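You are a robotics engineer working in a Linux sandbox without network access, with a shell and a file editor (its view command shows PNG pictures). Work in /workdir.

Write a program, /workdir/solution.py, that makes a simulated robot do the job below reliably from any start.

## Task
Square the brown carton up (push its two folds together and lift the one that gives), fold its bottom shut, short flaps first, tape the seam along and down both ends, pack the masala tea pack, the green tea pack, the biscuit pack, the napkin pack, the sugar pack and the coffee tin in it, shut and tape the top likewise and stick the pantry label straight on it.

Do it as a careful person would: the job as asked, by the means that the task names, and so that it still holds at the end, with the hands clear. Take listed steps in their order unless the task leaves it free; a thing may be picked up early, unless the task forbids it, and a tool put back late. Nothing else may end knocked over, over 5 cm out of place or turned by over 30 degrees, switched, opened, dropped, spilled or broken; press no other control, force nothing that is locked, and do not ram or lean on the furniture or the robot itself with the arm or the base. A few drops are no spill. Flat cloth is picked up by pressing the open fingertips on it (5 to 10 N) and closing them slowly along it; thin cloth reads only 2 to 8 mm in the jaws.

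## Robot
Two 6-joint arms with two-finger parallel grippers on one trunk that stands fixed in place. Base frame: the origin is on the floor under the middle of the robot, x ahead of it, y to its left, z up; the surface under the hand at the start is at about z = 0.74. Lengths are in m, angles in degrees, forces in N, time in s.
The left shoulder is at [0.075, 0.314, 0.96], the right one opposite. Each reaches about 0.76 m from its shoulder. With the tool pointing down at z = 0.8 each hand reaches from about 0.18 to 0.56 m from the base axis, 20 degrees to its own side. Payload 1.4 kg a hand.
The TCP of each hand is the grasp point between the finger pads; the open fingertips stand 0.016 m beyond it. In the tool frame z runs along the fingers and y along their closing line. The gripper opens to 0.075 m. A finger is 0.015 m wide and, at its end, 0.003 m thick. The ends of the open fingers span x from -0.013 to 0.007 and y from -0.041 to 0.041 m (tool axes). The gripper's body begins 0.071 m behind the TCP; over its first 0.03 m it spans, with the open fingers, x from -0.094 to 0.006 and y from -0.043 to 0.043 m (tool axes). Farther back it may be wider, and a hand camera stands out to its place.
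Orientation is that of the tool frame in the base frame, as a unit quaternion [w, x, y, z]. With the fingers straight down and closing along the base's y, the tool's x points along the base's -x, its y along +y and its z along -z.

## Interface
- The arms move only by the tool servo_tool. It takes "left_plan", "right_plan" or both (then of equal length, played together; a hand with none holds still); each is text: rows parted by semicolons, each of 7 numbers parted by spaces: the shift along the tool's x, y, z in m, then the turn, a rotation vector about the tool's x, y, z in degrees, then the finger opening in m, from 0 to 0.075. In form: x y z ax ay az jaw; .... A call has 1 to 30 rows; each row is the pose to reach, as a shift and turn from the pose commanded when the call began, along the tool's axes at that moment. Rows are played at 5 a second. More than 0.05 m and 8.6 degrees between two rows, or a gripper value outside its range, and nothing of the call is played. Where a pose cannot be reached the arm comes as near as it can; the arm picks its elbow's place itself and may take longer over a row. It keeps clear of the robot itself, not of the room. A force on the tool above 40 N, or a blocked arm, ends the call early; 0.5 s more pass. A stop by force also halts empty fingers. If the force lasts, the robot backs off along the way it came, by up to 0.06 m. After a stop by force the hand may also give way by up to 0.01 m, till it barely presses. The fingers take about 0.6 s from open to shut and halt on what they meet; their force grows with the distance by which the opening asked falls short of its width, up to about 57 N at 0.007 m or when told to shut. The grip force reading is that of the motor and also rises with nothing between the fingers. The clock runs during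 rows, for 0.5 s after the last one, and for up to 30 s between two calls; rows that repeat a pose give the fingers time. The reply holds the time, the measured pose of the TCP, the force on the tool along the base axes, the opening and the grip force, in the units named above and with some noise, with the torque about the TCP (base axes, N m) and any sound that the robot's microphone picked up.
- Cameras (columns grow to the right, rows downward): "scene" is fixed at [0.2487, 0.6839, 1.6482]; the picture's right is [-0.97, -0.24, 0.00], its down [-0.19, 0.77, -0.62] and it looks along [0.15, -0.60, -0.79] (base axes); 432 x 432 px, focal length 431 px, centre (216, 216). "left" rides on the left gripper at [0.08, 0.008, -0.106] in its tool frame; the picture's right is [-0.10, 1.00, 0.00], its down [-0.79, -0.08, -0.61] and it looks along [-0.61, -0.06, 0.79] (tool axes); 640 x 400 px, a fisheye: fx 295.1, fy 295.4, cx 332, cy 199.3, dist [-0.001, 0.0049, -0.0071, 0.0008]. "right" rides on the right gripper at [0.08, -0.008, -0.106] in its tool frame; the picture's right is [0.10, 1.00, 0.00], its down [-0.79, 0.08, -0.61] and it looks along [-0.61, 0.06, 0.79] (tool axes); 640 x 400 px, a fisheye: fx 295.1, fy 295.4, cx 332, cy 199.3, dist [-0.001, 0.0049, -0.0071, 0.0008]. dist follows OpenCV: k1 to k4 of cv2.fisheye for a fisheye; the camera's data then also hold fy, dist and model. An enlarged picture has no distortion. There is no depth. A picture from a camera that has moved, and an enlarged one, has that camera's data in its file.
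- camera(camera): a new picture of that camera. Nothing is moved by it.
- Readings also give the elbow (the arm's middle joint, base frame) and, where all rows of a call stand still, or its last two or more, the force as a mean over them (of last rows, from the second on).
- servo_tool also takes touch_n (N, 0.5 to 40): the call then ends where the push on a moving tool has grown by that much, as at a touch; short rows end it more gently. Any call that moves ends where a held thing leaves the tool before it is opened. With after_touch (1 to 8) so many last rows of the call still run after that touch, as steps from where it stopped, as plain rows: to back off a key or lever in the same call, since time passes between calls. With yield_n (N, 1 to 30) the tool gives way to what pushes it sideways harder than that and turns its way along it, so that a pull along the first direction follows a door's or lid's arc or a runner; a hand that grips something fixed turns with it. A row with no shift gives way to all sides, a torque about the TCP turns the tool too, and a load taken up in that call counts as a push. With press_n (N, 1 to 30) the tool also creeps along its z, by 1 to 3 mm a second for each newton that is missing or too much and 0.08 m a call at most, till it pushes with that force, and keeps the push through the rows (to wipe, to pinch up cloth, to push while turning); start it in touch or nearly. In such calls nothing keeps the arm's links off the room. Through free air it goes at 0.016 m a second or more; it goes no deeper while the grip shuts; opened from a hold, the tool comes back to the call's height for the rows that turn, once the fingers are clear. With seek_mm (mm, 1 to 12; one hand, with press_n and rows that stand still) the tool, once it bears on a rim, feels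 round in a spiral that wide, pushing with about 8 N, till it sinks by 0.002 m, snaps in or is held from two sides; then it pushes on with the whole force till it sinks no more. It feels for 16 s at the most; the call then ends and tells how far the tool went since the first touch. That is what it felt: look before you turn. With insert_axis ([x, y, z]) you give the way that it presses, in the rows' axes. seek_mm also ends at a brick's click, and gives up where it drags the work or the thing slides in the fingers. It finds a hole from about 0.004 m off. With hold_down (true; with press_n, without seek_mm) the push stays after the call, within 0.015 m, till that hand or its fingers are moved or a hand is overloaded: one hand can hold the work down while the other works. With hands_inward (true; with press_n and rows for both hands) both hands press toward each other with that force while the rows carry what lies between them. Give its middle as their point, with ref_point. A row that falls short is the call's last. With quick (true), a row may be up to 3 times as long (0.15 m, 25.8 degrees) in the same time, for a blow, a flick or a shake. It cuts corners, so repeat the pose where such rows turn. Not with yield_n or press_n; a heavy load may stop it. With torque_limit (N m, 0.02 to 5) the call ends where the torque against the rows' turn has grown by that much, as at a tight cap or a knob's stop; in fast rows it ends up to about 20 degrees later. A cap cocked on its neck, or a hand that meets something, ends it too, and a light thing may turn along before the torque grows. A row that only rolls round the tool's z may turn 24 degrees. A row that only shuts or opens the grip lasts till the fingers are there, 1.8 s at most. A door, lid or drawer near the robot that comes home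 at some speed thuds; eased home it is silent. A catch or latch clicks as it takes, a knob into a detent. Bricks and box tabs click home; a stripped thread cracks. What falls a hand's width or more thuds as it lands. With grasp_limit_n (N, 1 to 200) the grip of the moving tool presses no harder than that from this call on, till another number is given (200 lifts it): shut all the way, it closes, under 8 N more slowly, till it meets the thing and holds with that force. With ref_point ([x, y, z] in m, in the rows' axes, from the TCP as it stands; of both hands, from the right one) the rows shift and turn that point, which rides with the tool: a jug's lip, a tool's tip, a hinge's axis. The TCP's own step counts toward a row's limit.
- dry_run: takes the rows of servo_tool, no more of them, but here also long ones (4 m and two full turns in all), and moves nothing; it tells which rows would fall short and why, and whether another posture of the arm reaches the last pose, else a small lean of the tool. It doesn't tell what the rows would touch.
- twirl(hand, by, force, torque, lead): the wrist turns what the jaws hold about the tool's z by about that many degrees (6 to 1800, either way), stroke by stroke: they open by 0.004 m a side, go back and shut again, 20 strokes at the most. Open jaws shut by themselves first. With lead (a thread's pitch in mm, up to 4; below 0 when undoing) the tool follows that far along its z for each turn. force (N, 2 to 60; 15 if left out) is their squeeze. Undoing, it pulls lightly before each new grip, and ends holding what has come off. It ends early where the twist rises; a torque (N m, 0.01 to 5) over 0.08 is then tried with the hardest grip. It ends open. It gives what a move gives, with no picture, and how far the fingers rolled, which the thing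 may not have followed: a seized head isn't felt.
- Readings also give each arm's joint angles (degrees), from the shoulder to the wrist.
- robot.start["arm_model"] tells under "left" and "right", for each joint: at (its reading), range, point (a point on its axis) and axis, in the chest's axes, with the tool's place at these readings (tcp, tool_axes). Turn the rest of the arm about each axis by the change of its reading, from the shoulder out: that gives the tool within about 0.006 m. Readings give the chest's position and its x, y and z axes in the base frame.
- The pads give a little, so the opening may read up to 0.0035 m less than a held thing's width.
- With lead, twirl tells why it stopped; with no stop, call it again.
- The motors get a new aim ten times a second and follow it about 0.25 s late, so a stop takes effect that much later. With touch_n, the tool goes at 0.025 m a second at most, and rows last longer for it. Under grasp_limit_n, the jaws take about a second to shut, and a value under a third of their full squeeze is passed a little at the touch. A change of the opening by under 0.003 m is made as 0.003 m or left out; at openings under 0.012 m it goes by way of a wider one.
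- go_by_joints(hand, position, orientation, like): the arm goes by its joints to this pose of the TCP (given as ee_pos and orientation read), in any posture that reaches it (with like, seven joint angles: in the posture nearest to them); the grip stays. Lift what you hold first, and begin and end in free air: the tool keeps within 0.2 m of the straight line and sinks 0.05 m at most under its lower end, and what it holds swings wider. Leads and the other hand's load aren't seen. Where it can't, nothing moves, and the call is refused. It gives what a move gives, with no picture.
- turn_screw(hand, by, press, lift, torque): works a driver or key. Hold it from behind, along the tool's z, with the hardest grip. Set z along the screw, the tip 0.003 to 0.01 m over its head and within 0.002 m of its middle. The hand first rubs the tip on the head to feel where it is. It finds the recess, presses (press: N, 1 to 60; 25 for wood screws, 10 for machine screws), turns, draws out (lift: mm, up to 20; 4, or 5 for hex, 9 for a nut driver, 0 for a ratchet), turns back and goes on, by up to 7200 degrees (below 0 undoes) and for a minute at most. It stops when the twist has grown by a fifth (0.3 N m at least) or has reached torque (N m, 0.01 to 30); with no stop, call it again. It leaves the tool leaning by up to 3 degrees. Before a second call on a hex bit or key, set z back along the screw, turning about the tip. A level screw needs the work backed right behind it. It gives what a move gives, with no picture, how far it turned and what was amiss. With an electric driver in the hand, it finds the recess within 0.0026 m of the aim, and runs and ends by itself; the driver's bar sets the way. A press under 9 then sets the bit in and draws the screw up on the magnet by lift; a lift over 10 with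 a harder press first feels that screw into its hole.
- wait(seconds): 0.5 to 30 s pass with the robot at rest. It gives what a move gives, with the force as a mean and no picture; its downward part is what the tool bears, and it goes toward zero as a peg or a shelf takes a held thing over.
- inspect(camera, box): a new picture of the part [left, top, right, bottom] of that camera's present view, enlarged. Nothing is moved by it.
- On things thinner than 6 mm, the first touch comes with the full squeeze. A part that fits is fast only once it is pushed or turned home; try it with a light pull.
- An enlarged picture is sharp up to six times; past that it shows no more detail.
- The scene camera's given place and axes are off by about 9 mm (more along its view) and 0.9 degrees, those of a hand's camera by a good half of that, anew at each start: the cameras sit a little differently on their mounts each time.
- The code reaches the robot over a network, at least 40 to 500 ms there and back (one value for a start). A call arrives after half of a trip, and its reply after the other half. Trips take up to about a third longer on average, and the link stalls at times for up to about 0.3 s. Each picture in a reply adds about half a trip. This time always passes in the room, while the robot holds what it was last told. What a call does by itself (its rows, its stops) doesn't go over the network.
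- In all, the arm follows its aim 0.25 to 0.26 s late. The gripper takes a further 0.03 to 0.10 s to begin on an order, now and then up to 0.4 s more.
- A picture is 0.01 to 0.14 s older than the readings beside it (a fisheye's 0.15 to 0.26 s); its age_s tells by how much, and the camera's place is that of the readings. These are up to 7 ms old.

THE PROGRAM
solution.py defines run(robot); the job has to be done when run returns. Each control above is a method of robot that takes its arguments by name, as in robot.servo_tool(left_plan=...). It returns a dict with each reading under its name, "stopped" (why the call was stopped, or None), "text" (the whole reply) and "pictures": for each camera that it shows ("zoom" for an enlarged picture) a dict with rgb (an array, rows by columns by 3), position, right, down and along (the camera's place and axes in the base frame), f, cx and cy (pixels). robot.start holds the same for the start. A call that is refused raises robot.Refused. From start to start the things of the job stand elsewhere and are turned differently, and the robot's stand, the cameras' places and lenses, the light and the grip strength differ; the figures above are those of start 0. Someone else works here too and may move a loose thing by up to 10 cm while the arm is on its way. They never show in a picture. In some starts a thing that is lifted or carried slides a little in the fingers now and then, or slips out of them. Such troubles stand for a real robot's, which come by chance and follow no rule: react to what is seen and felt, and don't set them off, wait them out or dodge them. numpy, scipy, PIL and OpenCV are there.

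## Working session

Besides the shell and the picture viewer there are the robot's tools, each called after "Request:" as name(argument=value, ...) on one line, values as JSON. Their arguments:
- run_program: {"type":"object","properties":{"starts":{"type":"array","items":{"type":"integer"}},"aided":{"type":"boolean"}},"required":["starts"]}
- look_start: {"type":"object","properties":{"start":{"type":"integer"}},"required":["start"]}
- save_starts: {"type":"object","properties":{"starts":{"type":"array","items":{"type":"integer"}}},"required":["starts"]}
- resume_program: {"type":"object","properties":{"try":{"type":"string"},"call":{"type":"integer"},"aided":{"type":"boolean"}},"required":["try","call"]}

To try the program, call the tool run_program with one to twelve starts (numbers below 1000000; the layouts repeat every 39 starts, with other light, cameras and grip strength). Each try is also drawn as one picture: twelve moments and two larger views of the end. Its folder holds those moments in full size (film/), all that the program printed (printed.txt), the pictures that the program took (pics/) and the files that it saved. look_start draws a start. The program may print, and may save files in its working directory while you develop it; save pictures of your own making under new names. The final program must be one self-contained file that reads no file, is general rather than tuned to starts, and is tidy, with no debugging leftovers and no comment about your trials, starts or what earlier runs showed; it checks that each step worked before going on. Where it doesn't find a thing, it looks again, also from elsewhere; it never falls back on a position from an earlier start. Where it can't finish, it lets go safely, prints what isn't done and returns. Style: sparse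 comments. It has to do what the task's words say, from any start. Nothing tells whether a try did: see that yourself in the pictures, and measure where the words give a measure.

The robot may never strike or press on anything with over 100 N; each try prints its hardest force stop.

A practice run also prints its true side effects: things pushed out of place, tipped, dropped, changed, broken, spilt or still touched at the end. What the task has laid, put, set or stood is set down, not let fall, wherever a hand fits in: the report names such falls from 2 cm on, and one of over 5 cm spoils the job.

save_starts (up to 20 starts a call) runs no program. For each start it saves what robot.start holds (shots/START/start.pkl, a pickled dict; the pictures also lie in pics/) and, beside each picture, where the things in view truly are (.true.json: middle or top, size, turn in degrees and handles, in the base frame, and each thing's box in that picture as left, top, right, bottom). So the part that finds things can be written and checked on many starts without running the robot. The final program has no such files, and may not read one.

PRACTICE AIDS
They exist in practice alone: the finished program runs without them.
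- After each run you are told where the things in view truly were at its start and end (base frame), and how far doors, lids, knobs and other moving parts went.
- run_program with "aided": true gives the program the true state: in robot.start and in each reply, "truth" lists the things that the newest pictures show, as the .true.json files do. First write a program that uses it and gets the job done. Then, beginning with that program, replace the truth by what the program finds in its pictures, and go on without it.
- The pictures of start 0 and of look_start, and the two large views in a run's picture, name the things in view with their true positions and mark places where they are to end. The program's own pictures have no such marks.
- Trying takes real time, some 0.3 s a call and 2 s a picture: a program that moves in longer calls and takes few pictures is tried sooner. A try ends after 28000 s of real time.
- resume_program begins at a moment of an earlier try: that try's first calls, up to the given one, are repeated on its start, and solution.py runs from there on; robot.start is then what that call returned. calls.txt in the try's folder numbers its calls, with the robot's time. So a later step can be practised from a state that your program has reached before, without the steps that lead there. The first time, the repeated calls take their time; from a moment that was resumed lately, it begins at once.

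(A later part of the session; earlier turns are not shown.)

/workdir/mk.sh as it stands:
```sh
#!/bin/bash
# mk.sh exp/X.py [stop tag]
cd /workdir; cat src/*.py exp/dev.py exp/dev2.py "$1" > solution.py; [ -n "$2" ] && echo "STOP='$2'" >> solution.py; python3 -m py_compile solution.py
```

Request:
run_program(starts=[195,200,202,205,207,217,220,221], aided=false)

```text
start 195: the program ran to its end; ended at 516 s after 308 calls; force stops 0; side effects: none; picture: runs/115_start195/film.png
truly, at the start (base frame, m): brown carton middle [0.363, -0.033, 0.742], turned -75.0 degrees; masala tea pack middle [0.302, 0.194, 0.76], turned -112.0 degrees; brown carton inside top [0.32, -0.045, 0.828], turned -75.0 degrees; green tea pack middle [0.532, 0.358, 0.76], turned -1.0 degrees; biscuit pack middle [0.609, 0.273, 0.755], turned -144.0 degrees; napkin pack middle [0.407, 0.367, 0.753], turned 167.0 degrees; sugar pack middle [0.639, 0.045, 0.757], turned -67.0 degrees; coffee tin middle [0.478, 0.175, 0.76], turned 41.0 degrees; pantry label middle [0.68, -0.28, 0.815], turned -96.0 degrees; brown carton left bottom flap middle [0.266, -0.018, 0.749], turned to 0.0 degrees (shut 90.0, open 0.0); brown carton front bottom flap middle [0.272, -0.058, 0.742], turned to 0.0 degrees (shut 90.0, open 0.0); brown carton left wall middle [0.353, 0.005, 0.749], turned to 2.0 degrees (shut 90.0, open 0.0); brown carton back bottom flap middle [0.316, -0.222, 0.752], turned to 0.0 degrees (shut 90.0, open 0.0); brown carton left top flap middle [0.439, 0.029, 0.749], turned to 0.0 degrees (shut 90.0, open 0.0); brown carton back wall middle [0.407, -0.198, 0.752], turned to 178.0 degrees (shut 90.0, open 0.0); brown carton front top flap middle [0.454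, -0.009, 0.742], turned to 0.0 degrees (shut 90.0, open 0.0)
truly, at the end (base frame, m): masala tea pack middle [0.307, 0.303, 0.76], turned -176.0 degrees; brown carton inside top [0.324, 0.155, 0.828], turned -89.0 degrees; green tea pack middle [0.532, 0.358, 0.76], turned -1.0 degrees; biscuit pack middle [0.609, 0.273, 0.755], turned -144.0 degrees; napkin pack middle [0.407, 0.367, 0.753], turned 167.0 degrees; sugar pack middle [0.609, 0.122, 0.757], turned 0.0 degrees; coffee tin middle [0.486, 0.302, 0.76], turned 34.0 degrees; pantry label middle [0.68, -0.28, 0.815], turned -96.0 degrees; red tape gun middle [0.436, -0.413, 0.769], turned 25.0 degrees; brown carton left bottom flap middle [0.278, 0.194, 0.749], turned to 0.1 degrees (shut 90.0, open 0.0); brown carton left wall middle [0.368, 0.195, 0.749], turned to 2.0 degrees (shut 90.0, open 0.0); brown carton left top flap middle [0.458, 0.197, 0.749], turned to 0.1 degrees (shut 90.0, open 0.0); brown carton front bottom flap middle [0.275, 0.154, 0.742], turned to 0.0 degrees (shut 90.0, open 0.0); parts board middle [0.343, 0.8, 0.757], turned -90.0 degrees; brown carton front top flap middle [0.462, 0.157, 0.742], turned to 0.0 degrees (shut 90.0, open 0.0)
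truly, parts that move: brown carton left bottom flap turns from 90 (shut) to 0 (open) degrees: 0 at the start, 0 to 0.1 on the way, 0.1 at the end; brown carton front bottom flap turns from 90 (shut) to 0 (open) degrees: 0 at the start, 0 to 0.1 on the way, 0 at the end; brown carton left wall turns from 90 (shut) to 0 (open) degrees: 2 at the start, 2 to 2.1 on the way, 2 at the end; brown carton back bottom flap turns from 90 (shut) to 0 (open) degrees: 0 at the start, 0 to 0.4 on the way, 0.2 at the end; brown carton left top flap turns from 90 (shut) to 0 (open) degrees: 0 at the start, 0 to 0.1 on the way, 0.1 at the end; brown carton back wall turns from 90 (shut) to 0 (open) degrees: 178 at the start, 177.9 to 178 on the way, 178 at the end; brown carton front top flap turns from 90 (shut) to 0 (open) degrees: 0 at the start, 0 to 0.1 on the way, 0 at the end; brown carton back top flap turns from 90 (shut) to 0 (open) degrees: 0 at the start, 0 to 0.5 on the way, 0.3 at the end
Trying again to square the carton up: the carton could not be squared up.
Stopped: matmul: Input operand 0 does not have enough dimensions (has 0, gufunc core with signature (n?,k),(k,m?)->(n?,m?) requires 1). Not done: square the carton up, stand it on end, fold the short bottom flaps, fold the long bottom flaps, tape the bottom from one end, turn the carton round, tape the bottom from the other end, lay the carton on its side, stand it on its bottom, pack the goods, fold the short top flaps, fold the long top flaps, tape the top from one end, turn the carton round again, tape the top from the other end, put the tape gun back, stick the label on, take the hands away.

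start 200: the program ran to its end; ended at 2425 s after 1014 calls; force stops 0; side effects: none; picture: runs/115_start200/film.png
truly, at the start (base frame, m): brown carton middle [0.374, -0.044, 0.742], turned -82.0 degrees; masala tea pack middle [0.344, 0.158, 0.76], turned -127.0 degrees; brown carton inside top [0.33, -0.05, 0.828], turned -82.0 degrees; green tea pack middle [0.254, 0.218, 0.76], turned -89.0 degrees; biscuit pack middle [0.611, 0.101, 0.755], turned 61.0 degrees; napkin pack middle [0.416, 0.394, 0.753], turned 134.0 degrees; sugar pack middle [0.592, 0.253, 0.757], turned -136.0 degrees; coffee tin middle [0.474, 0.216, 0.76], turned 15.0 degrees; pantry label middle [0.618, -0.247, 0.815], turned -64.0 degrees; brown carton front bottom flap middle [0.281, -0.057, 0.742], turned to 0.0 degrees (shut 90.0, open 0.0); brown carton left bottom flap middle [0.28, -0.016, 0.749], turned to 0.0 degrees (shut 90.0, open 0.0); brown carton left wall middle [0.369, -0.004, 0.749], turned to 2.0 degrees (shut 90.0, open 0.0); brown carton back bottom flap middle [0.305, -0.225, 0.752], turned to 0.0 degrees (shut 90.0, open 0.0); brown carton back wall middle [0.398, -0.212, 0.752], turned to 178.0 degrees (shut 90.0, open 0.0); brown carton front top flap middle [0.467, -0.031, 0.742], turned to 0.0 degrees (shut 90.0, open 0.0); brown carton left top flap middle [0.458, 0.008, 0.749], turned to 0.0 degrees (shut 90.0, open 0.0)
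truly, at the end (base frame, m): brown carton middle [0.447, -0.022, 0.792], turned -83.0 degrees; pantry label middle [0.404, -0.035, 0.845], turned 8.0 degrees; red tape gun middle [0.475, -0.481, 0.769], turned 11.0 degrees; brown carton right wall middle [0.377, -0.16, 0.792], turned to 89.1 degrees (shut 90.0, open 0.0); brown carton right top flap middle [0.371, -0.117, 0.839], turned to 89.9 degrees (shut 90.0, open 0.0); brown carton left wall middle [0.344, 0.091, 0.792], turned to 89.1 degrees (shut 90.0, open 0.0); brown carton right bottom flap middle [0.371, -0.117, 0.745], turned to 89.7 degrees (shut 90.0, open 0.0); brown carton left top flap middle [0.351, 0.049, 0.839], turned to 89.9 degrees (shut 90.0, open 0.0); brown carton back top flap middle [0.318, -0.041, 0.843], turned to 89.8 degrees (shut 90.0, open 0.0)
truly, parts that move: brown carton front bottom flap turns from 90 (shut) to 0 (open) degrees: 0 at the start, -1.5 to 90.3 on the way, 90 at the end; brown carton left bottom flap turns from 90 (shut) to 0 (open) degrees: 0 at the start, 0 to 150.2 on the way, 89.7 at the end; brown carton left wall turns from 90 (shut) to 0 (open) degrees: 2 at the start, 2 to 135 on the way, 89.1 at the end; brown carton back bottom flap turns from 90 (shut) to 0 (open) degrees: 0 at the start, -13.2 to 90.3 on the way, 90 at the end; brown carton back wall turns from 90 (shut) to 0 (open) degrees: 178 at the start, 45 to 178 on the way, 90.9 at the end; brown carton front top flap turns from 90 (shut) to 0 (open) degrees: 0 at the start, 0 to 90.3 on the way, 90.2 at the end; brown carton left top flap turns from 90 (shut) to 0 (open) degrees: 0 at the start, 0 to 122.2 on the way, 89.9 at the end; brown carton back top flap turns from 90 (shut) to 0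 (open) degrees: 0 at the start, -11.3 to 90.3 on the way, 89.8 at the end
The carton is packed, taped and labelled.

start 202: the program ran to its end; ended at 2188 s after 1001 calls; force stops 0; side effects: none; picture: runs/115_start202/film.png
truly, at the start (base frame, m): brown carton middle [0.378, -0.097, 0.742], turned -73.0 degrees; masala tea pack middle [0.404, 0.111, 0.76], turned 122.0 degrees; brown carton inside top [0.335, -0.11, 0.828], turned -73.0 degrees; green tea pack middle [0.396, 0.308, 0.76], turned 169.0 degrees; biscuit pack middle [0.583, 0.265, 0.755], turned 131.0 degrees; napkin pack middle [0.372, 0.204, 0.753], turned 176.0 degrees; sugar pack middle [0.578, 0.092, 0.757], turned 97.0 degrees; coffee tin middle [0.5, 0.155, 0.76], turned 43.0 degrees; pantry label middle [0.776, -0.249, 0.815], turned -121.0 degrees; brown carton left bottom flap middle [0.28, -0.084, 0.749], turned to 0.0 degrees (shut 90.0, open 0.0); brown carton front bottom flap middle [0.288, -0.124, 0.742], turned to 0.0 degrees (shut 90.0, open 0.0); brown carton left wall middle [0.366, -0.058, 0.749], turned to 2.0 degrees (shut 90.0, open 0.0); brown carton left top flap middle [0.453, -0.032, 0.749], turned to 0.0 degrees (shut 90.0, open 0.0); brown carton front top flap middle [0.468, -0.069, 0.742], turned to 0.0 degrees (shut 90.0, open 0.0); brown carton back bottom flap middle [0.337, -0.286, 0.752], turned to 0.0 degrees (shut 90.0, open 0.0); brown carton back wall middle [0.427, -0.259, 0.752], turned to 178.0 degrees (shut 90.0, open 0.0)
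truly, at the end (base frame, m): brown carton middle [0.452, -0.024, 0.792], turned -86.0 degrees; pantry label middle [0.408, -0.038, 0.845], turned 3.0 degrees; red tape gun middle [0.525, -0.453, 0.769], turned 16.0 degrees; brown carton right wall middle [0.374, -0.158, 0.792], turned to 89.1 degrees (shut 90.0, open 0.0); parts board middle [0.343, 0.75, 0.757], turned -90.0 degrees; brown carton right top flap middle [0.37, -0.115, 0.839], turned to 89.9 degrees (shut 90.0, open 0.0); cover plate middle [0.503, 0.745, 0.753], turned -90.0 degrees; brown carton left wall middle [0.357, 0.095, 0.792], turned to 89.1 degrees (shut 90.0, open 0.0); brown carton right bottom flap middle [0.37, -0.115, 0.745], turned to 89.7 degrees (shut 90.0, open 0.0); brown carton left top flap middle [0.361, 0.052, 0.839], turned to 89.9 degrees (shut 90.0, open 0.0)
truly, parts that move: brown carton left bottom flap turns from 90 (shut) to 0 (open) degrees: 0 at the start, 0 to 150 on the way, 89.7 at the end; brown carton front bottom flap turns from 90 (shut) to 0 (open) degrees: 0 at the start, -2.3 to 90.3 on the way, 90 at the end; brown carton left wall turns from 90 (shut) to 0 (open) degrees: 2 at the start, 2 to 135 on the way, 89.1 at the end; brown carton left top flap turns from 90 (shut) to 0 (open) degrees: 0 at the start, 0 to 121.4 on the way, 89.9 at the end; brown carton front top flap turns from 90 (shut) to 0 (open) degrees: 0 at the start, -0.3 to 90.3 on the way, 90.2 at the end; brown carton back bottom flap turns from 90 (shut) to 0 (open) degrees: 0 at the start, -13.6 to 90.3 on the way, 90 at the end; brown carton back wall turns from 90 (shut) to 0 (open) degrees: 178 at the start, 45 to 178 on the way, 90.9 at the end; brown carton back top flap turns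 from 90 (shut) to 0 (open) degrees: 0 at the start, -10.2 to 90.3 on the way, 89.8 at the end
The carton is packed, taped and labelled.

start 205: the program ran to its end; ended at 2117 s after 981 calls; force stops 0; side effects: none; picture: runs/115_start205/film.png
truly, at the start (base frame, m): brown carton middle [0.431, 0.026, 0.742], turned -84.0 degrees; masala tea pack middle [0.333, 0.241, 0.76], turned -155.0 degrees; brown carton inside top [0.387, 0.021, 0.828], turned -84.0 degrees; green tea pack middle [0.387, 0.368, 0.76], turned 157.0 degrees; biscuit pack middle [0.561, 0.259, 0.755], turned -157.0 degrees; napkin pack middle [0.624, 0.136, 0.753], turned 24.0 degrees; sugar pack middle [0.54, 0.392, 0.757], turned 139.0 degrees; coffee tin middle [0.429, 0.255, 0.76], turned -93.0 degrees; pantry label middle [0.713, -0.186, 0.815], turned -98.0 degrees; brown carton left bottom flap middle [0.338, 0.057, 0.749], turned to 0.0 degrees (shut 90.0, open 0.0); brown carton right bottom flap middle [0.363, -0.192, 0.745], turned to -0.0 degrees (shut 90.0, open 0.0); brown carton left wall middle [0.427, 0.066, 0.749], turned to 2.0 degrees (shut 90.0, open 0.0); brown carton front bottom flap middle [0.338, 0.016, 0.742], turned to 0.0 degrees (shut 90.0, open 0.0); brown carton back bottom flap middle [0.355, -0.153, 0.752], turned to 0.0 degrees (shut 90.0, open 0.0); red tape gun middle [0.556, -0.429, 0.769], turned 8.0 degrees; brown carton left top flap middle [0.516, 0.075, 0.749], turned to 0.0 degrees (shut 90.0, open 0.0)
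truly, at the end (base frame, m): brown carton middle [0.476, -0.029, 0.792], turned -86.0 degrees; pantry label middle [0.349, -0.052, 0.845], turned 3.0 degrees; red tape gun middle [0.546, -0.437, 0.769], turned 7.0 degrees; brown carton right wall middle [0.398, -0.162, 0.792], turned to 89.3 degrees (shut 90.0, open 0.0); brown carton right top flap middle [0.395, -0.119, 0.839], turned to 89.9 degrees (shut 90.0, open 0.0); parts board middle [0.343, 0.8, 0.757], turned -90.0 degrees; brown carton left wall middle [0.382, 0.091, 0.792], turned to 89.3 degrees (shut 90.0, open 0.0); brown carton right bottom flap middle [0.395, -0.119, 0.745], turned to 89.7 degrees (shut 90.0, open 0.0); brown carton left top flap middle [0.385, 0.048, 0.839], turned to 89.9 degrees (shut 90.0, open 0.0)
truly, parts that move: brown carton left bottom flap turns from 90 (shut) to 0 (open) degrees: 0 at the start, 0 to 149.2 on the way, 89.7 at the end; brown carton right bottom flap turns from 90 (shut) to 0 (open) degrees: -0 at the start, -0 to 148.1 on the way, 89.7 at the end; brown carton left wall turns from 90 (shut) to 0 (open) degrees: 2 at the start, 2 to 135 on the way, 89.3 at the end; brown carton front bottom flap turns from 90 (shut) to 0 (open) degrees: 0 at the start, 0 to 90.3 on the way, 90 at the end; brown carton back bottom flap turns from 90 (shut) to 0 (open) degrees: 0 at the start, -13.6 to 90.3 on the way, 90 at the end; brown carton left top flap turns from 90 (shut) to 0 (open) degrees: 0 at the start, 0 to 124.6 on the way, 89.9 at the end; brown carton back wall turns from 90 (shut) to 0 (open) degrees: 178 at the start, 45 to 178 on the way, 90.7 at the end; brown carton back top flap turns from 90 (shut) to 0 (open) degrees: 0 at the start, -7.6 to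 90.3 on the way, 90.1 at the end
The carton is packed, taped and labelled.

start 207: the program ran to its end; ended at 2714 s after 1100 calls; force stops 0; side effects: none; picture: runs/115_start207/film.png
truly, at the start (base frame, m): brown carton middle [0.442, -0.033, 0.742], turned -90.0 degrees; masala tea pack middle [0.581, 0.172, 0.76], turned -20.0 degrees; brown carton inside top [0.397, -0.034, 0.828], turned -90.0 degrees; green tea pack middle [0.514, 0.313, 0.76], turned -167.0 degrees; biscuit pack middle [0.449, 0.175, 0.755], turned 110.0 degrees; napkin pack middle [0.376, 0.38, 0.753], turned -74.0 degrees; sugar pack middle [0.645, 0.05, 0.757], turned -71.0 degrees; coffee tin middle [0.522, 0.407, 0.76], turned 108.0 degrees; pantry label middle [0.647, -0.272, 0.815], turned -83.0 degrees; red tape gun middle [0.441, -0.437, 0.769], turned 7.0 degrees; brown carton right bottom flap middle [0.353, -0.244, 0.745], turned to -0.0 degrees (shut 90.0, open 0.0); brown carton back bottom flap middle [0.349, -0.204, 0.752], turned to 0.0 degrees (shut 90.0, open 0.0); brown carton left bottom flap middle [0.351, 0.006, 0.749], turned to 0.0 degrees (shut 90.0, open 0.0); brown carton back wall middle [0.443, -0.203, 0.752], turned to 178.0 degrees (shut 90.0, open 0.0); brown carton left wall middle [0.441, 0.007, 0.749], turned to 2.0 degrees (shut 90.0, open 0.0); brown carton front bottom flap middle [0.348, -0.034, 0.742], turned to 0.0 degrees (shut 90.0, open 0.0)
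truly, at the end (base frame, m): brown carton middle [0.484, -0.023, 0.792], turned -86.0 degrees; pantry label middle [0.442, -0.04, 0.845], turned 5.0 degrees; red tape gun middle [0.44, -0.438, 0.769], turned 9.0 degrees; brown carton right wall middle [0.406, -0.157, 0.792], turned to 89.8 degrees (shut 90.0, open 0.0); brown carton right top flap middle [0.403, -0.114, 0.839], turned to 89.9 degrees (shut 90.0, open 0.0); fuse carrier middle [0.343, 0.8, 0.765], turned 180.0 degrees; parts board middle [0.343, 0.8, 0.757], turned -90.0 degrees; brown carton left wall middle [0.387, 0.096, 0.792], turned to 89.8 degrees (shut 90.0, open 0.0); brown carton right bottom flap middle [0.403, -0.114, 0.745], turned to 89.7 degrees (shut 90.0, open 0.0); brown carton left top flap middle [0.391, 0.053, 0.839], turned to 89.9 degrees (shut 90.0, open 0.0)
truly, parts that move: brown carton right bottom flap turns from 90 (shut) to 0 (open) degrees: -0 at the start, -0 to 146.4 on the way, 89.7 at the end; brown carton back bottom flap turns from 90 (shut) to 0 (open) degrees: 0 at the start, -12.4 to 90.4 on the way, 90 at the end; brown carton left bottom flap turns from 90 (shut) to 0 (open) degrees: 0 at the start, 0 to 150.5 on the way, 89.7 at the end; brown carton back wall turns from 90 (shut) to 0 (open) degrees: 178 at the start, 45 to 178 on the way, 90.2 at the end; brown carton left wall turns from 90 (shut) to 0 (open) degrees: 2 at the start, 2 to 135 on the way, 89.8 at the end; brown carton front bottom flap turns from 90 (shut) to 0 (open) degrees: 0 at the start, -2.5 to 90.3 on the way, 90 at the end; brown carton back top flap turns from 90 (shut) to 0 (open) degrees: 0 at the start, -9.7 to 90.3 on the way, 89.8 at the end; brown carton left top flap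 turns from 90 (shut) to 0 (open) degrees: 0 at the start, 0 to 122.9 on the way, 89.9 at the end
The carton is packed, taped and labelled.

start 217: the program ran to its end; ended at 2329 s after 987 calls; force stops 0; side effects: none; picture: runs/115_start217/film.png
truly, at the start (base frame, m): masala tea pack middle [0.262, 0.278, 0.76], turned 20.0 degrees; brown carton inside top [0.37, 0.083, 0.828], turned -118.0 degrees; green tea pack middle [0.305, 0.399, 0.76], turned -102.0 degrees; biscuit pack middle [0.47, 0.269, 0.755], turned 77.0 degrees; napkin pack middle [0.578, 0.314, 0.753], turned 2.0 degrees; sugar pack middle [0.415, 0.375, 0.757], turned -99.0 degrees; coffee tin middle [0.554, 0.389, 0.76], turned 28.0 degrees; pantry label middle [0.66, -0.217, 0.815], turned -95.0 degrees; brown carton back bottom flap middle [0.248, -0.045, 0.752], turned to 0.0 degrees (shut 90.0, open 0.0); brown carton back wall middle [0.331, -0.088, 0.752], turned to 178.0 degrees (shut 90.0, open 0.0); brown carton front bottom flap middle [0.327, 0.106, 0.742], turned to 0.0 degrees (shut 90.0, open 0.0); brown carton left bottom flap middle [0.349, 0.139, 0.749], turned to 0.0 degrees (shut 90.0, open 0.0); brown carton left wall middle [0.429, 0.097, 0.749], turned to 2.0 degrees (shut 90.0, open 0.0); brown carton back top flap middle [0.414, -0.132, 0.752], turned to 0.0 degrees (shut 90.0, open 0.0); brown carton front top flap middle [0.493, 0.018, 0.742], turned to 0.0 degrees (shut 90.0, open 0.0); brown carton left top flap middle [0.508, 0.056, 0.749], turned to 0.0 degrees (shut 90.0, open 0.0)
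truly, at the end (base frame, m): brown carton middle [0.461, -0.021, 0.792], turned -86.0 degrees; pantry label middle [0.424, -0.032, 0.845], turned 6.0 degrees; red tape gun middle [0.422, -0.4, 0.769], turned -4.0 degrees; brown carton right wall middle [0.384, -0.155, 0.792], turned to 89.3 degrees (shut 90.0, open 0.0); brown carton right top flap middle [0.381, -0.112, 0.839], turned to 89.9 degrees (shut 90.0, open 0.0); brown carton left wall middle [0.365, 0.098, 0.792], turned to 89.3 degrees (shut 90.0, open 0.0); brown carton right bottom flap middle [0.38, -0.112, 0.745], turned to 89.7 degrees (shut 90.0, open 0.0); brown carton left top flap middle [0.369, 0.055, 0.839], turned to 89.9 degrees (shut 90.0, open 0.0)
truly, parts that move: brown carton back bottom flap turns from 90 (shut) to 0 (open) degrees: 0 at the start, -14.1 to 90.3 on the way, 90 at the end; brown carton back wall turns from 90 (shut) to 0 (open) degrees: 178 at the start, 45 to 178 on the way, 90.7 at the end; brown carton front bottom flap turns from 90 (shut) to 0 (open) degrees: 0 at the start, -3.7 to 90.3 on the way, 90 at the end; brown carton left bottom flap turns from 90 (shut) to 0 (open) degrees: 0 at the start, 0 to 149.7 on the way, 89.7 at the end; brown carton left wall turns from 90 (shut) to 0 (open) degrees: 2 at the start, 2 to 102.2 on the way, 89.3 at the end; brown carton back top flap turns from 90 (shut) to 0 (open) degrees: 0 at the start, -9.4 to 90.3 on the way, 89.8 at the end; brown carton front top flap turns from 90 (shut) to 0 (open) degrees: 0 at the start, -0.2 to 90.3 on the way, 90.2 at the end; brown carton left top flap turns from 90 (shut) to 0 (open) degrees: 0 at the start, 0 to 122.5 on the way, 89.9 at the end
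The carton is packed, taped and labelled.

start 220: the program ran to its end; ended at 2576 s after 1170 calls; force stops 0; side effects: none; picture: runs/115_start220/film.png
truly, at the start (base frame, m): brown carton middle [0.43, -0.049, 0.742], turned -92.0 degrees; masala tea pack middle [0.633, 0.135, 0.76], turned -105.0 degrees; brown carton inside top [0.386, -0.047, 0.828], turned -92.0 degrees; green tea pack middle [0.397, 0.197, 0.76], turned -13.0 degrees; biscuit pack middle [0.683, -0.046, 0.755], turned -68.0 degrees; napkin pack middle [0.546, 0.241, 0.753], turned 29.0 degrees; sugar pack middle [0.642, -0.208, 0.757], turned -35.0 degrees; coffee tin middle [0.579, 0.331, 0.76], turned 168.0 degrees; pantry label middle [0.766, -0.301, 0.815], turned -93.0 degrees; brown carton front bottom flap middle [0.337, -0.046, 0.742], turned to 0.0 degrees (shut 90.0, open 0.0); brown carton back bottom flap middle [0.331, -0.216, 0.752], turned to 0.0 degrees (shut 90.0, open 0.0); brown carton left bottom flap middle [0.342, -0.006, 0.749], turned to 0.0 degrees (shut 90.0, open 0.0); brown carton right bottom flap middle [0.333, -0.256, 0.745], turned to -0.0 degrees (shut 90.0, open 0.0); brown carton back wall middle [0.424, -0.219, 0.752], turned to 178.0 degrees (shut 90.0, open 0.0); brown carton left wall middle [0.432, -0.009, 0.749], turned to 2.0 degrees (shut 90.0, open 0.0); brown carton right wall middle [0.423, -0.259, 0.745], turned to 2.0 degrees (shut 90.0, open 0.0)
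truly, at the end (base frame, m): brown carton middle [0.485, -0.027, 0.792], turned -86.0 degrees; pantry label middle [0.447, -0.033, 0.845], turned 4.0 degrees; red tape gun middle [0.529, -0.55, 0.769], turned 22.0 degrees; brown carton right wall middle [0.408, -0.161, 0.792], turned to 89.6 degrees (shut 90.0, open 0.0); parts board middle [0.393, 0.75, 0.757], turned -90.0 degrees; brown carton right top flap middle [0.405, -0.117, 0.839], turned to 89.9 degrees (shut 90.0, open 0.0); brown carton left wall middle [0.389, 0.092, 0.792], turned to 89.6 degrees (shut 90.0, open 0.0); brown carton right bottom flap middle [0.405, -0.117, 0.745], turned to 89.7 degrees (shut 90.0, open 0.0)
truly, parts that move: brown carton front bottom flap turns from 90 (shut) to 0 (open) degrees: 0 at the start, -2.9 to 90.3 on the way, 90 at the end; brown carton back bottom flap turns from 90 (shut) to 0 (open) degrees: 0 at the start, -14.5 to 90.3 on the way, 90 at the end; brown carton left bottom flap turns from 90 (shut) to 0 (open) degrees: 0 at the start, 0 to 149.9 on the way, 89.7 at the end; brown carton right bottom flap turns from 90 (shut) to 0 (open) degrees: -0 at the start, -0.1 to 147.6 on the way, 89.7 at the end; brown carton back wall turns from 90 (shut) to 0 (open) degrees: 178 at the start, 45 to 178 on the way, 90.4 at the end; brown carton left wall turns from 90 (shut) to 0 (open) degrees: 2 at the start, 2 to 105 on the way, 89.6 at the end; brown carton right wall turns from 90 (shut) to 0 (open) degrees: 2 at the start, 2 to 135 on the way, 89.6 at the end; brown carton right top flap turns from 90 (shut) to 0 (open) degrees: -0 at the start, -0 to 140.8 on the way, 89.9 at the end
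The carton is packed, taped and labelled.

start 221: the program ran to its end; ended at 2423 s after 1068 calls; force stops 0; side effects: none; picture: runs/115_start221/film.png
truly, at the start (base frame, m): brown carton middle [0.424, -0.087, 0.742], turned -91.0 degrees; masala tea pack middle [0.293, 0.08, 0.76], turned 8.0 degrees; brown carton inside top [0.38, -0.086, 0.828], turned -91.0 degrees; green tea pack middle [0.352, 0.306, 0.76], turned 34.0 degrees; biscuit pack middle [0.395, 0.134, 0.755], turned -73.0 degrees; napkin pack middle [0.507, 0.179, 0.753], turned -116.0 degrees; sugar pack middle [0.606, -0.123, 0.757], turned -158.0 degrees; coffee tin middle [0.288, 0.172, 0.76], turned 135.0 degrees; pantry label middle [0.734, -0.294, 0.815], turned -113.0 degrees; brown carton front bottom flap middle [0.33, -0.085, 0.742], turned to 0.0 degrees (shut 90.0, open 0.0); brown carton back bottom flap middle [0.327, -0.255, 0.752], turned to 0.0 degrees (shut 90.0, open 0.0); brown carton left bottom flap middle [0.335, -0.045, 0.749], turned to 0.0 degrees (shut 90.0, open 0.0); brown carton right bottom flap middle [0.33, -0.295, 0.745], turned to -0.0 degrees (shut 90.0, open 0.0); brown carton back wall middle [0.421, -0.257, 0.752], turned to 178.0 degrees (shut 90.0, open 0.0); brown carton left wall middle [0.425, -0.047, 0.749], turned to 2.0 degrees (shut 90.0, open 0.0); brown carton right wall middle [0.42, -0.297, 0.745], turned to 2.0 degrees (shut 90.0, open 0.0)
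truly, at the end (base frame, m): brown carton middle [0.445, -0.029, 0.792], turned -86.0 degrees; napkin pack middle [0.309, -0.077, 0.76], turned -77.0 degrees; pantry label middle [0.403, -0.046, 0.845], turned 4.0 degrees; fuse carrier middle [0.293, 0.7, 0.765], turned 180.0 degrees; parts board middle [0.293, 0.7, 0.757], turned -90.0 degrees; red tape gun middle [0.508, -0.571, 0.769], turned 0.0 degrees; brown carton right wall middle [0.367, -0.163, 0.792], turned to 89.1 degrees (shut 90.0, open 0.0); cover plate middle [0.453, 0.695, 0.753], turned -90.0 degrees; brown carton right top flap middle [0.363, -0.12, 0.839], turned to 89.9 degrees (shut 90.0, open 0.0); brown carton left wall middle [0.349, 0.09, 0.792], turned to 89.1 degrees (shut 90.0, open 0.0); brown carton right bottom flap middle [0.363, -0.12, 0.745], turned to 89.7 degrees (shut 90.0, open 0.0); brown carton left top flap middle [0.353, 0.047, 0.839], turned to 89.9 degrees (shut 90.0, open 0.0)
truly, parts that move: brown carton front bottom flap turns from 90 (shut) to 0 (open) degrees: 0 at the start, 0 to 90.3 on the way, 90 at the end; brown carton back bottom flap turns from 90 (shut) to 0 (open) degrees: 0 at the start, -12.2 to 90.3 on the way, 90 at the end; brown carton left bottom flap turns from 90 (shut) to 0 (open) degrees: 0 at the start, 0 to 150.8 on the way, 89.7 at the end; brown carton right bottom flap turns from 90 (shut) to 0 (open) degrees: -0 at the start, -0 to 145.7 on the way, 89.7 at the end; brown carton back wall turns from 90 (shut) to 0 (open) degrees: 178 at the start, 45 to 178 on the way, 90.9 at the end; brown carton left wall turns from 90 (shut) to 0 (open) degrees: 2 at the start, 2 to 103.3 on the way, 89.1 at the end; brown carton right wall turns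 from 90 (shut) to 0 (open) degrees: 2 at the start, 2 to 135 on the way, 89.1 at the end; brown carton right top flap turns from 90 (shut) to 0 (open) degrees: -0 at the start, -0 to 140.7 on the way, 89.9 at the end
The carton is packed, taped and labelled.
```

View /workdir/runs/115_start221/film.png

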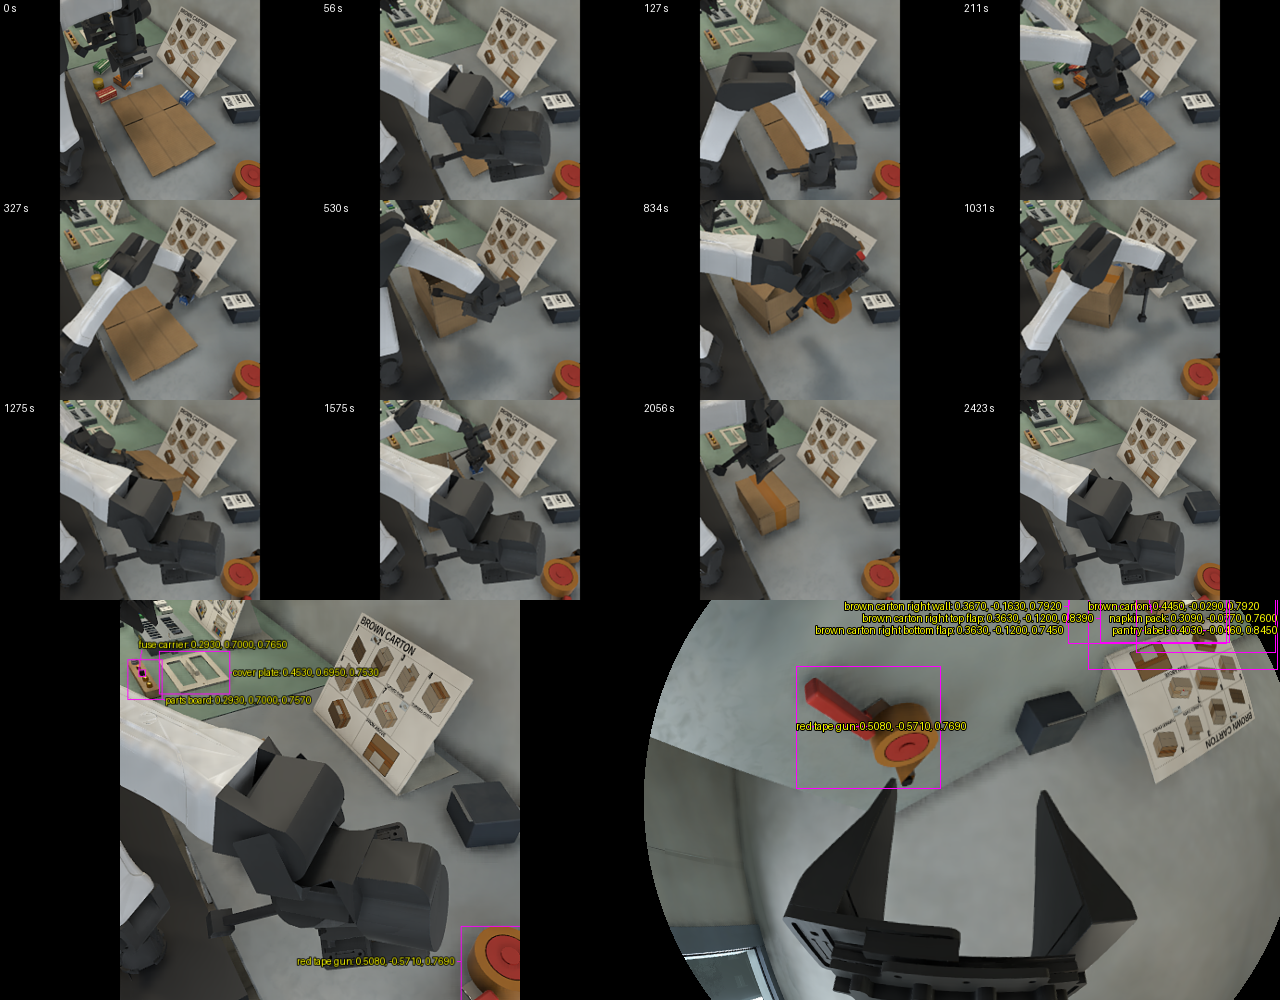

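View /workdir/runs/115_start195/film.png

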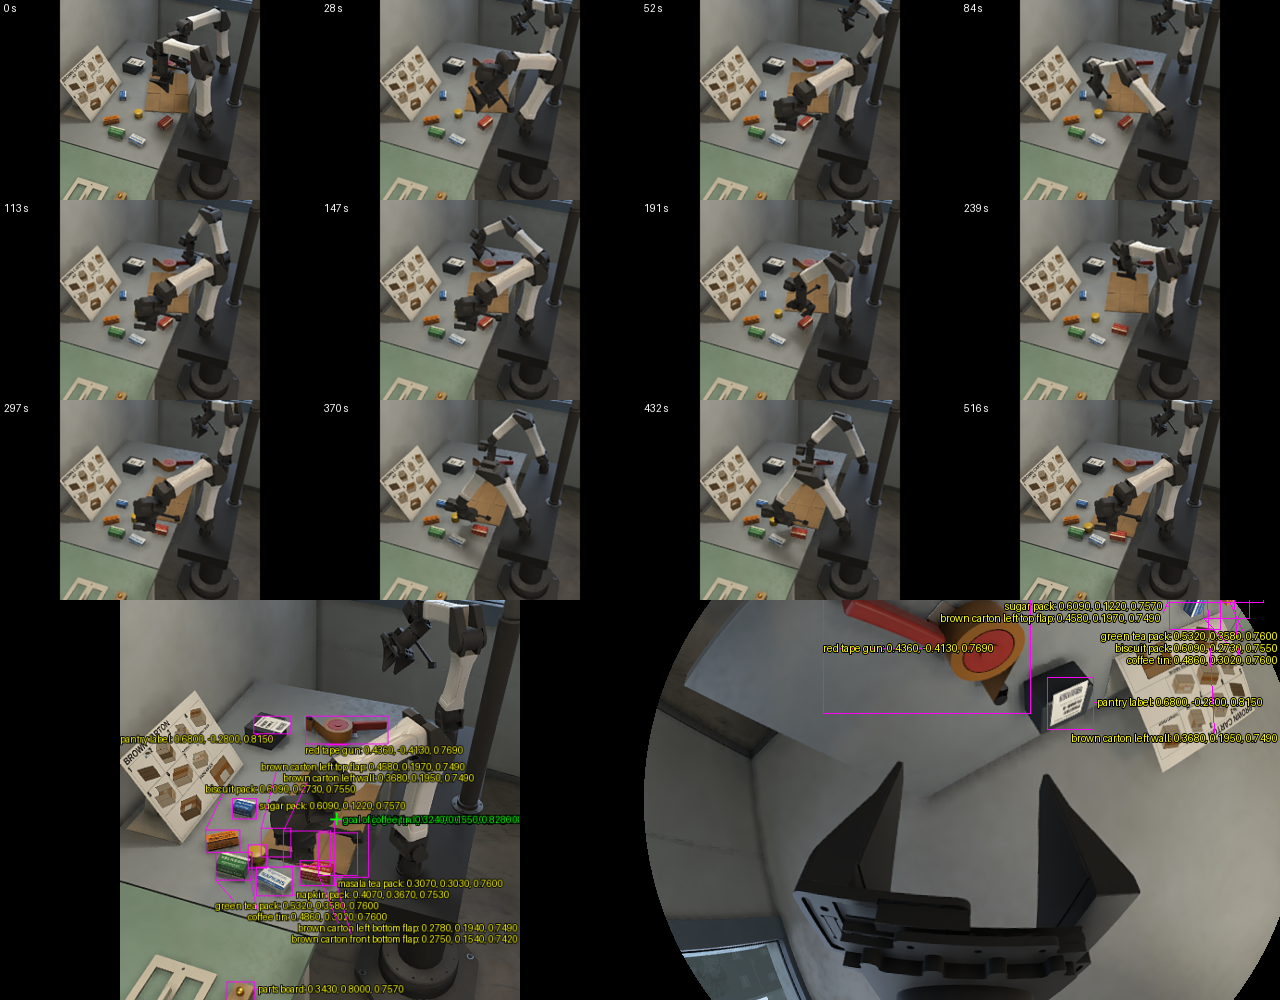

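```bash
cd /workdir; cat src/h_square.py; sed -n '/^def see_sheet/,$p' src/f_scene.py
```

```text
POKE = vec(-0.003, -OPEN / 2, 0.016)


def poke_at(y, z, tilt=18):
    """The open hand, in the flat carton's frame, with its outer fingertip at this place."""
    R = rot(X, tilt) @ leaned()
    return Pose(vec(0, y, z) - R @ POKE, R)


def plan_stations(scene):
    """Where the flat carton is squared up, where the carton is worked on and where it is packed."""
    solid = scene.boxes('carton', *GOODS)
    edge = np.array([(x, y, 0.01, 0) for x in np.linspace(-0.135, 0.135, 10) for y in np.linspace(-0.297, 0.127, 15)])
    poke = np.c_[poke_at(-0.318, 0) @ hand_shape(OPEN)[:, :3], hand_shape(OPEN)[:, 3]]

    def room(pose, balls):
        return gap(np.c_[pose @ balls[:, :3], balls[:, 3]], solid)

    least = min(room(scene.sheet, edge) - 0.002, 0.008)
    options = [flat((x, y, yaw), TABLE) for x in np.arange(0.34, 0.43, 0.01) for y in np.arange(-0.06, 0.07, 0.01) for yaw in (0, -8, 8)]
    options.sort(key=lambda p: abs(p.p[0] - max(0.36, scene.low[0] + 0.07)) + 0.5 * p.p[1] + abs(yaw_of(p)) / 300)
    for berth, pose in itertools.product((0.028, 0.018, 0.008), options):
        if room(pose, edge) > 0.012 and room(pose, poke) > berth and all(room(scene.sheet.toward(pose, t), edge) > least for t in (0.1, 0.25, 0.5, 0.75)):
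            x = max(0.35, scene.low[0] + 0.1)
            return pose, flat((x, -0.03, 0), TABLE), flat((x - 0.02, 0, 0), TABLE)
    raise Failed('there is no room for the flat carton')


def slide_sheet(rig, scene, goal):
    """Both hands press their fingertips on the flat carton and slide it."""
    for _ in range(4):
        start = see_sheet(rig, scene)
        if np.linalg.norm(start.p - goal.p) < 0.014 and angle(start.R, goal.R) < 4:
            return
        paths, above = {}, {}
        for hand, y in (('left', 0.07), ('right', -0.2)):
            spot = vec(np.clip(0.38 - (start.p[0] + goal.p[0]) / 2, -0.09, 0.09), y, SHEET_TOP)
            paths[hand] = [start.toward(goal, t) @ spot for t in np.linspace(0, 1, 6)]
            R = fingertip_on(rig, hand, paths[hand], scene.boxes('carton'))
            if R is None:
                raise Failed('the flat carton is out of reach')
            above[hand] = against(paths[hand][0] + 0.014 * Z, Z, R)
        meet(rig, scene, {h: above[h].shifted(0.02 * Z) for h in HANDS})
        rig.move(**above, speed=0.08)
        for hand, points in paths.items():
            rig.touch(hand, -Z, 0.04)
            paths[hand] = [rig.pose(hand).shifted(p - points[0]) for p in points]
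        rig.move(**{h: pressed_along(rig, h, paths[h], 5, 1.8) for h in HANDS}, speed=0.06)
        rig.move(**{h: [rig.pose(h), rig.pose(h).shifted(0.05 * Z)] for h in HANDS}, speed=0.08)
        scene.sheet = goal
    raise Failed('the flat carton could not be brought into place')


def lying_on(sheet, skew):
    return Carton(sheet @ Pose(vec(-HIGH / 2, 0, (WIDE + CARD) / 2), LYING)).skewed(skew)


def fold_open(rig, scene, sheet, start, height, hold):
    """One fingertip backs the left fold. The other hand pushes the right fold up and over, till the creases have set."""
    pivot, floor = -LONG / 2, 0.0

    def backing(y, z, tilt=-35):
        return against(sheet @ vec(0, y, z), Z, sheet.R @ rot(X, tilt) @ leaned())

    def poking(y, z, tilt=18, push=0.0, press=0.0):
        at = sheet @ poke_at(y, z, tilt)
        return rig.arm['right'].braced(at, [(at @ POKE, -push * sheet.R[:, 1]), (at @ (POKE + OPEN * Y), press * Z)])

    def tip():
        return sheet.inv() @ (rig.pose('right') @ POKE)

    def swung(a, firm=1.0, away=0.0):
        """The fingers astride the fold, with the wall raised by this angle."""
        depth, tilt = np.interp(a, (10, 45), (-0.004, 0.015)), np.interp(a, (12, 45), (18, 12))
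        push = np.interp(a, (20, 30, 45, 65, 100, 104, 135), (15, 13, 8, 4.5, 4, 2, 1))
        press = np.interp(a, (12, 30, 85, 100, 104, 135), (0, 1, 3, 6, 8, 5))
        y = pivot - WIDE * cosd(a) + depth * min(0.2, cosd(a) / sind(a)) - CARD / 2 * (a > 45)
        return poking(y - away, floor + CARD + WIDE * sind(a) - depth + away, tilt, firm * push, firm * press)

    rig.travel('left', backing(0.141, 0.04), scene.boxes(), jaw=0.0)
    rig.travel('right', swung(start, 0, 0.03) if start > 15 else poking(-0.318, 0.045), scene.boxes(), jaw=OPEN)
    rig.move(left=backing(0.141, 0.012), speed=0.06)
    rig.move(left=backing(0.141, -0.009), speed=0.04)
    if start <= 15:
        rig.move(right=poking(-0.318, 0.014), speed=0.06)
        rig.touch('right', -Z, 0.04)
        floor = min(tip()[2], 0.003) - 0.0008
        rig.move(right=poking(-0.318, floor + height + 0.002), speed=0.03)
        sag = floor + height - tip()[2]
        rig.move(right=poking(-0.258, floor + height + 0.002 + sag), speed=0.04)
        pivot = tip()[1] + WIDE - 0.003
        rig.move(right=poking(tip()[1], floor + height + 0.006, 18, 9), speed=0.06); rp(rig,'poked')
    else:
        rig.move(right=swung(start, 0), speed=0.06)
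    rig.move(right=[swung(a) for a in (12, 20, 30, 45, 55) if a > start] or swung(start), speed=0.06); rp(rig,f'55 {tip()} {pivot:.3f}')
    if pivot < 0.031 - LONG / 2 and tip()[1] > pivot - WIDE * cosd(42):
        rig.move(right=[swung(a) for a in (65, 85, 100, 104) if a > start], speed=0.08); rp(rig,104)
        rig.move(left=[backing(0.19, 0.03, -40), backing(0.25, 0.1, -45), backing(0.30, 0.2, -45)])
        rig.move(right=[swung(a) for a in (120, 134)], speed=0.08); rp(rig,135)
        rig.wait(hold); rp(rig,'held')
        rig.move(right=[swung(a, 0.15) for a in (132, 120, 105, 92)] + [swung(85, 0), swung(85, 0, 0.04)], speed=0.08)
        return 0.0
    rig.move(right=[swung(30, 0.2), swung(12, 0), swung(12, 0, 0.03)], speed=0.08)
    rig.move(left=backing(0.15, 0.05))
    return -85.0


def square_up(rig, scene):
    sheet, start = see_sheet(rig, scene), 0
    for height, hold in ((0.010, 30), (0.008, 30), (0.012, 30), (0.009, 30), (0.011, 30)):
        scene.carton, scene.sheet = lying_on(sheet, fold_open(rig, scene, sheet, start, height, hold)), None
        carton = see_carton(rig, scene, skews=(0, -15, -35, -55, -70, -85))
        if carton.skew > -4:
            return
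        start, sheet = 90 + carton.skew, flat((*carton.skewed(0).middle()[:2], carton.yaw()), TABLE)
    raise Failed('the carton could not be squared up')


def make_room(rig, scene):
    """Clears the middle of the table and brings the flat carton there."""
    undisturbed(rig, scene)
    square, scene.bench, scene.stowage = plan_stations(scene)
    zones = [box_of(square, block((-0.145, -0.36, 0), (0.145, 0.14, 0))), box_of(square, block((-0.05, 0, 0), (0.07, 0.175, 0))),
             box_of(scene.bench, block((-0.07, -0.155, 0), (0.21, 0.155, 0))), (scene.stowage, vec(0.1, 0.175, 0))]
    zones += [(scene.bench @ flat((0, 0, yaw), 0), vec(0.07, 0.16, 0)) for yaw in (0, 45, 90, 135)]
    later = [(scene.stowage.shifted(0.093 * Z), vec(0.09, 0.13, 0.093))]
    sweep = [box_of(scene.sheet.toward(square, t), SHEET[0] * (1.06, 1.03, 1) + 0.004 * Y) for t in (0.1, 0.4, 0.7, 1)]
    clear(rig, scene, zones + sweep, later, urgent=sweep)
    slide_sheet(rig, scene, square)
    for _ in range(3):
        clear(rig, scene, zones, later)
        if undisturbed(rig, scene):
            break
def see_sheet(rig, scene):
    pose, quality = find_sheet(overview(rig, scene, [scene.sheet @ SHEET[0]]), scene.sheet)
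    if quality < 0.7:
        pose, quality = find_sheet(look_round(rig, scene))
    if quality < 0.7:
        raise Failed('the flat carton was lost')
    scene.sheet = pose
    return pose


def look_round(rig, scene, postures=(1, 2, 4, 6), hands=HANDS):
    """New pictures of the whole table."""
    views = []
    rest(rig, scene)
    for hand in hands:
        for pose in (sided(hand, *SURVEY[k]) for k in postures):
            if rig.clearance(hand, pose, scene.boxes(), OPEN) > 0.02:
                rig.travel(hand, pose, scene.boxes(), jaw=OPEN)
                views.append(rig.look(hand))
    return Sight(rig, views)


def reaching(rig, hand, point, tilts=(0, 10, 20, 30, 40, 50), roll=0):
    """The most upright pose with the TCP at this point that is well within reach."""
    poses = [Pose(point, leaned(heading(rig.arm[hand], point), tilt, roll)) for tilt in tilts]
    return next((p for p in poses if rig.arm[hand].margin(p, p.shifted(0.06 * Z)) > 8), None)


def feel_table(rig, scene):
    """Each hand touches the bare table at three places far apart."""
    touches, views, boxes = [], [], scene.boxes()
    for hand in HANDS:
        spots = [reaching(rig, hand, p + (TABLE + 0.016) * Z, (0, 10, 20)) for p in TABLETOP[::4, ::4][outside(boxes, 0.032)[::4, ::4]]
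                 if scene.inland(p) > 0.015 and p[0] > 0.24]
        spots = [p for p in spots if p and rig.room(hand, rig.arm[hand].solve(p.shifted(0.03 * Z))[0], boxes, hand_shape(0.0)) > 0.022][::2]
        if len(spots) < 3:
            continue
        for spot in max(itertools.combinations(spots[::1 + len(spots) // 40], 3), key=lambda c: abs(cross(c[1].p - c[0].p, c[2].p - c[0].p)[2])):
            rig.travel(hand, spot.shifted(0.05 * Z), boxes, jaw=0.0)
            views.append(rig.look(hand))
            rig.move(**{hand: spot.shifted(0.016 * Z)}, speed=0.08)
            if rig.touch(hand, -Z, 0.045):
                touches.append((hand, rig.reading(hand)))
            rig.move(**{hand: spot.shifted(0.06 * Z)})
        rest(rig, scene, hand)
    return touches, views


def take_stock(rig):
    """Checks the arms against what they see and feel, and finds the things."""
    for last in (False, True):
        views = survey(rig)
        points = calibrate(rig, views)
        rig.grey = {h: table_colour([v for v in views if v.hand == h]) for h in HANDS}
        rig.lens = {v.hand: v for v in views}
        try:
            touches, more = feel_table(rig, Scene(rig, views, points))
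            return Scene(rig, views, calibrate(rig, views + more, touches))
        except Failed:
            if last:
                raise
```

```bash
cd /workdir; ./mk.sh exp/full.py square; cat exp/full.py
```

```text
TAGS='room square stands bshort flaps strip1 half strip2 side upright packed tshort top strip3 half2 strip4 gun label end'.split()
STAGES=[(t,(lambda g,S,n=n,f=f: attempt(g,S,n,globals().get(f.__name__,f)))) for t,(n,f) in zip(TAGS,STEPS)]
STOP=None
def run(robot):
    drive(robot,STAGES,stop=STOP)
```

Request:
run_program(starts=[195], aided=true)

```text
start 195: the program ran to its end; ended at 460 s after 253 calls; force stops 0; side effects: none; picture: runs/116_start195/film.png
truly, at the start (base frame, m): brown carton middle [0.363, -0.033, 0.742], turned -75.0 degrees; masala tea pack middle [0.302, 0.194, 0.76], turned -112.0 degrees; brown carton inside top [0.32, -0.045, 0.828], turned -75.0 degrees; green tea pack middle [0.532, 0.358, 0.76], turned -1.0 degrees; biscuit pack middle [0.609, 0.273, 0.755], turned -144.0 degrees; napkin pack middle [0.407, 0.367, 0.753], turned 167.0 degrees; sugar pack middle [0.639, 0.045, 0.757], turned -67.0 degrees; coffee tin middle [0.478, 0.175, 0.76], turned 41.0 degrees; pantry label middle [0.68, -0.28, 0.815], turned -96.0 degrees; brown carton left bottom flap middle [0.266, -0.018, 0.749], turned to 0.0 degrees (shut 90.0, open 0.0); brown carton front bottom flap middle [0.272, -0.058, 0.742], turned to 0.0 degrees (shut 90.0, open 0.0); brown carton left wall middle [0.353, 0.005, 0.749], turned to 2.0 degrees (shut 90.0, open 0.0); brown carton back bottom flap middle [0.316, -0.222, 0.752], turned to 0.0 degrees (shut 90.0, open 0.0); brown carton left top flap middle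 [0.439, 0.029, 0.749], turned to 0.0 degrees (shut 90.0, open 0.0); brown carton back wall middle [0.407, -0.198, 0.752], turned to 178.0 degrees (shut 90.0, open 0.0); brown carton front top flap middle [0.454, -0.009, 0.742], turned to 0.0 degrees (shut 90.0, open 0.0)
truly, at the end (base frame, m): brown carton middle [0.36, 0.024, 0.742], turned -90.0 degrees; masala tea pack middle [0.309, 0.268, 0.76], turned -173.0 degrees; green tea pack middle [0.532, 0.358, 0.76], turned -1.0 degrees; biscuit pack middle [0.609, 0.273, 0.755], turned -144.0 degrees; napkin pack middle [0.407, 0.367, 0.753], turned 167.0 degrees; sugar pack middle [0.491, 0.223, 0.757], turned -3.0 degrees; coffee tin middle [0.558, 0.155, 0.76], turned 47.0 degrees; pantry label middle [0.68, -0.28, 0.815], turned -96.0 degrees; brown carton right bottom flap middle [0.269, -0.097, 0.828], turned to 0.0 degrees (shut 90.0, open 0.0); brown carton back bottom flap middle [0.266, 0.035, 0.915], turned to 0.0 degrees (shut 90.0, open 0.0); brown carton right wall middle [0.359, -0.097, 0.829], turned to 93.4 degrees (shut 90.0, open 0.0); brown carton back wall middle [0.36, 0.035, 0.915], turned to 86.6 degrees (shut 90.0, open 0.0); brown carton left bottom flap middle [0.27, 0.157, 0.828], turned to -0.0 degrees (shut 90.0, open 0.0); brown carton right top flap middle [0.449, -0.097, 0.828], turned to 0.0 degrees (shut 90.0, open 0.0); brown carton back top flap middle [0.453, 0.035, 0.915], turned to 0.0 degrees (shut 90.0, open 0.0); brown carton front bottom flap middle [0.266, 0.025, 0.742], turned to 0.1 degrees (shut 90.0, open 0.0)
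truly, parts that move: brown carton left bottom flap turns from 90 (shut) to 0 (open) degrees: 0 at the start, 0 to 0 on the way, -0 at the end; brown carton front bottom flap turns from 90 (shut) to 0 (open) degrees: 0 at the start, 0 to 0.1 on the way, 0.1 at the end; brown carton left wall turns from 90 (shut) to 0 (open) degrees: 2 at the start, 2 to 135 on the way, 93.4 at the end; brown carton back bottom flap turns from 90 (shut) to 0 (open) degrees: 0 at the start, 0 to 0 on the way, 0 at the end; brown carton left top flap turns from 90 (shut) to 0 (open) degrees: 0 at the start, 0 to 1.5 on the way, 1.3 at the end; brown carton back wall turns from 90 (shut) to 0 (open) degrees: 178 at the start, 45 to 178 on the way, 86.6 at the end; brown carton front top flap turns from 90 (shut) to 0 (open) degrees: 0 at the start, 0 to 0.1 on the way, 0.1 at the end; brown carton back top flap turns from 90 (shut) to 0 (open) degrees: 0 at the start, 0 to 0 on the way, 0 at the end
ok square
```

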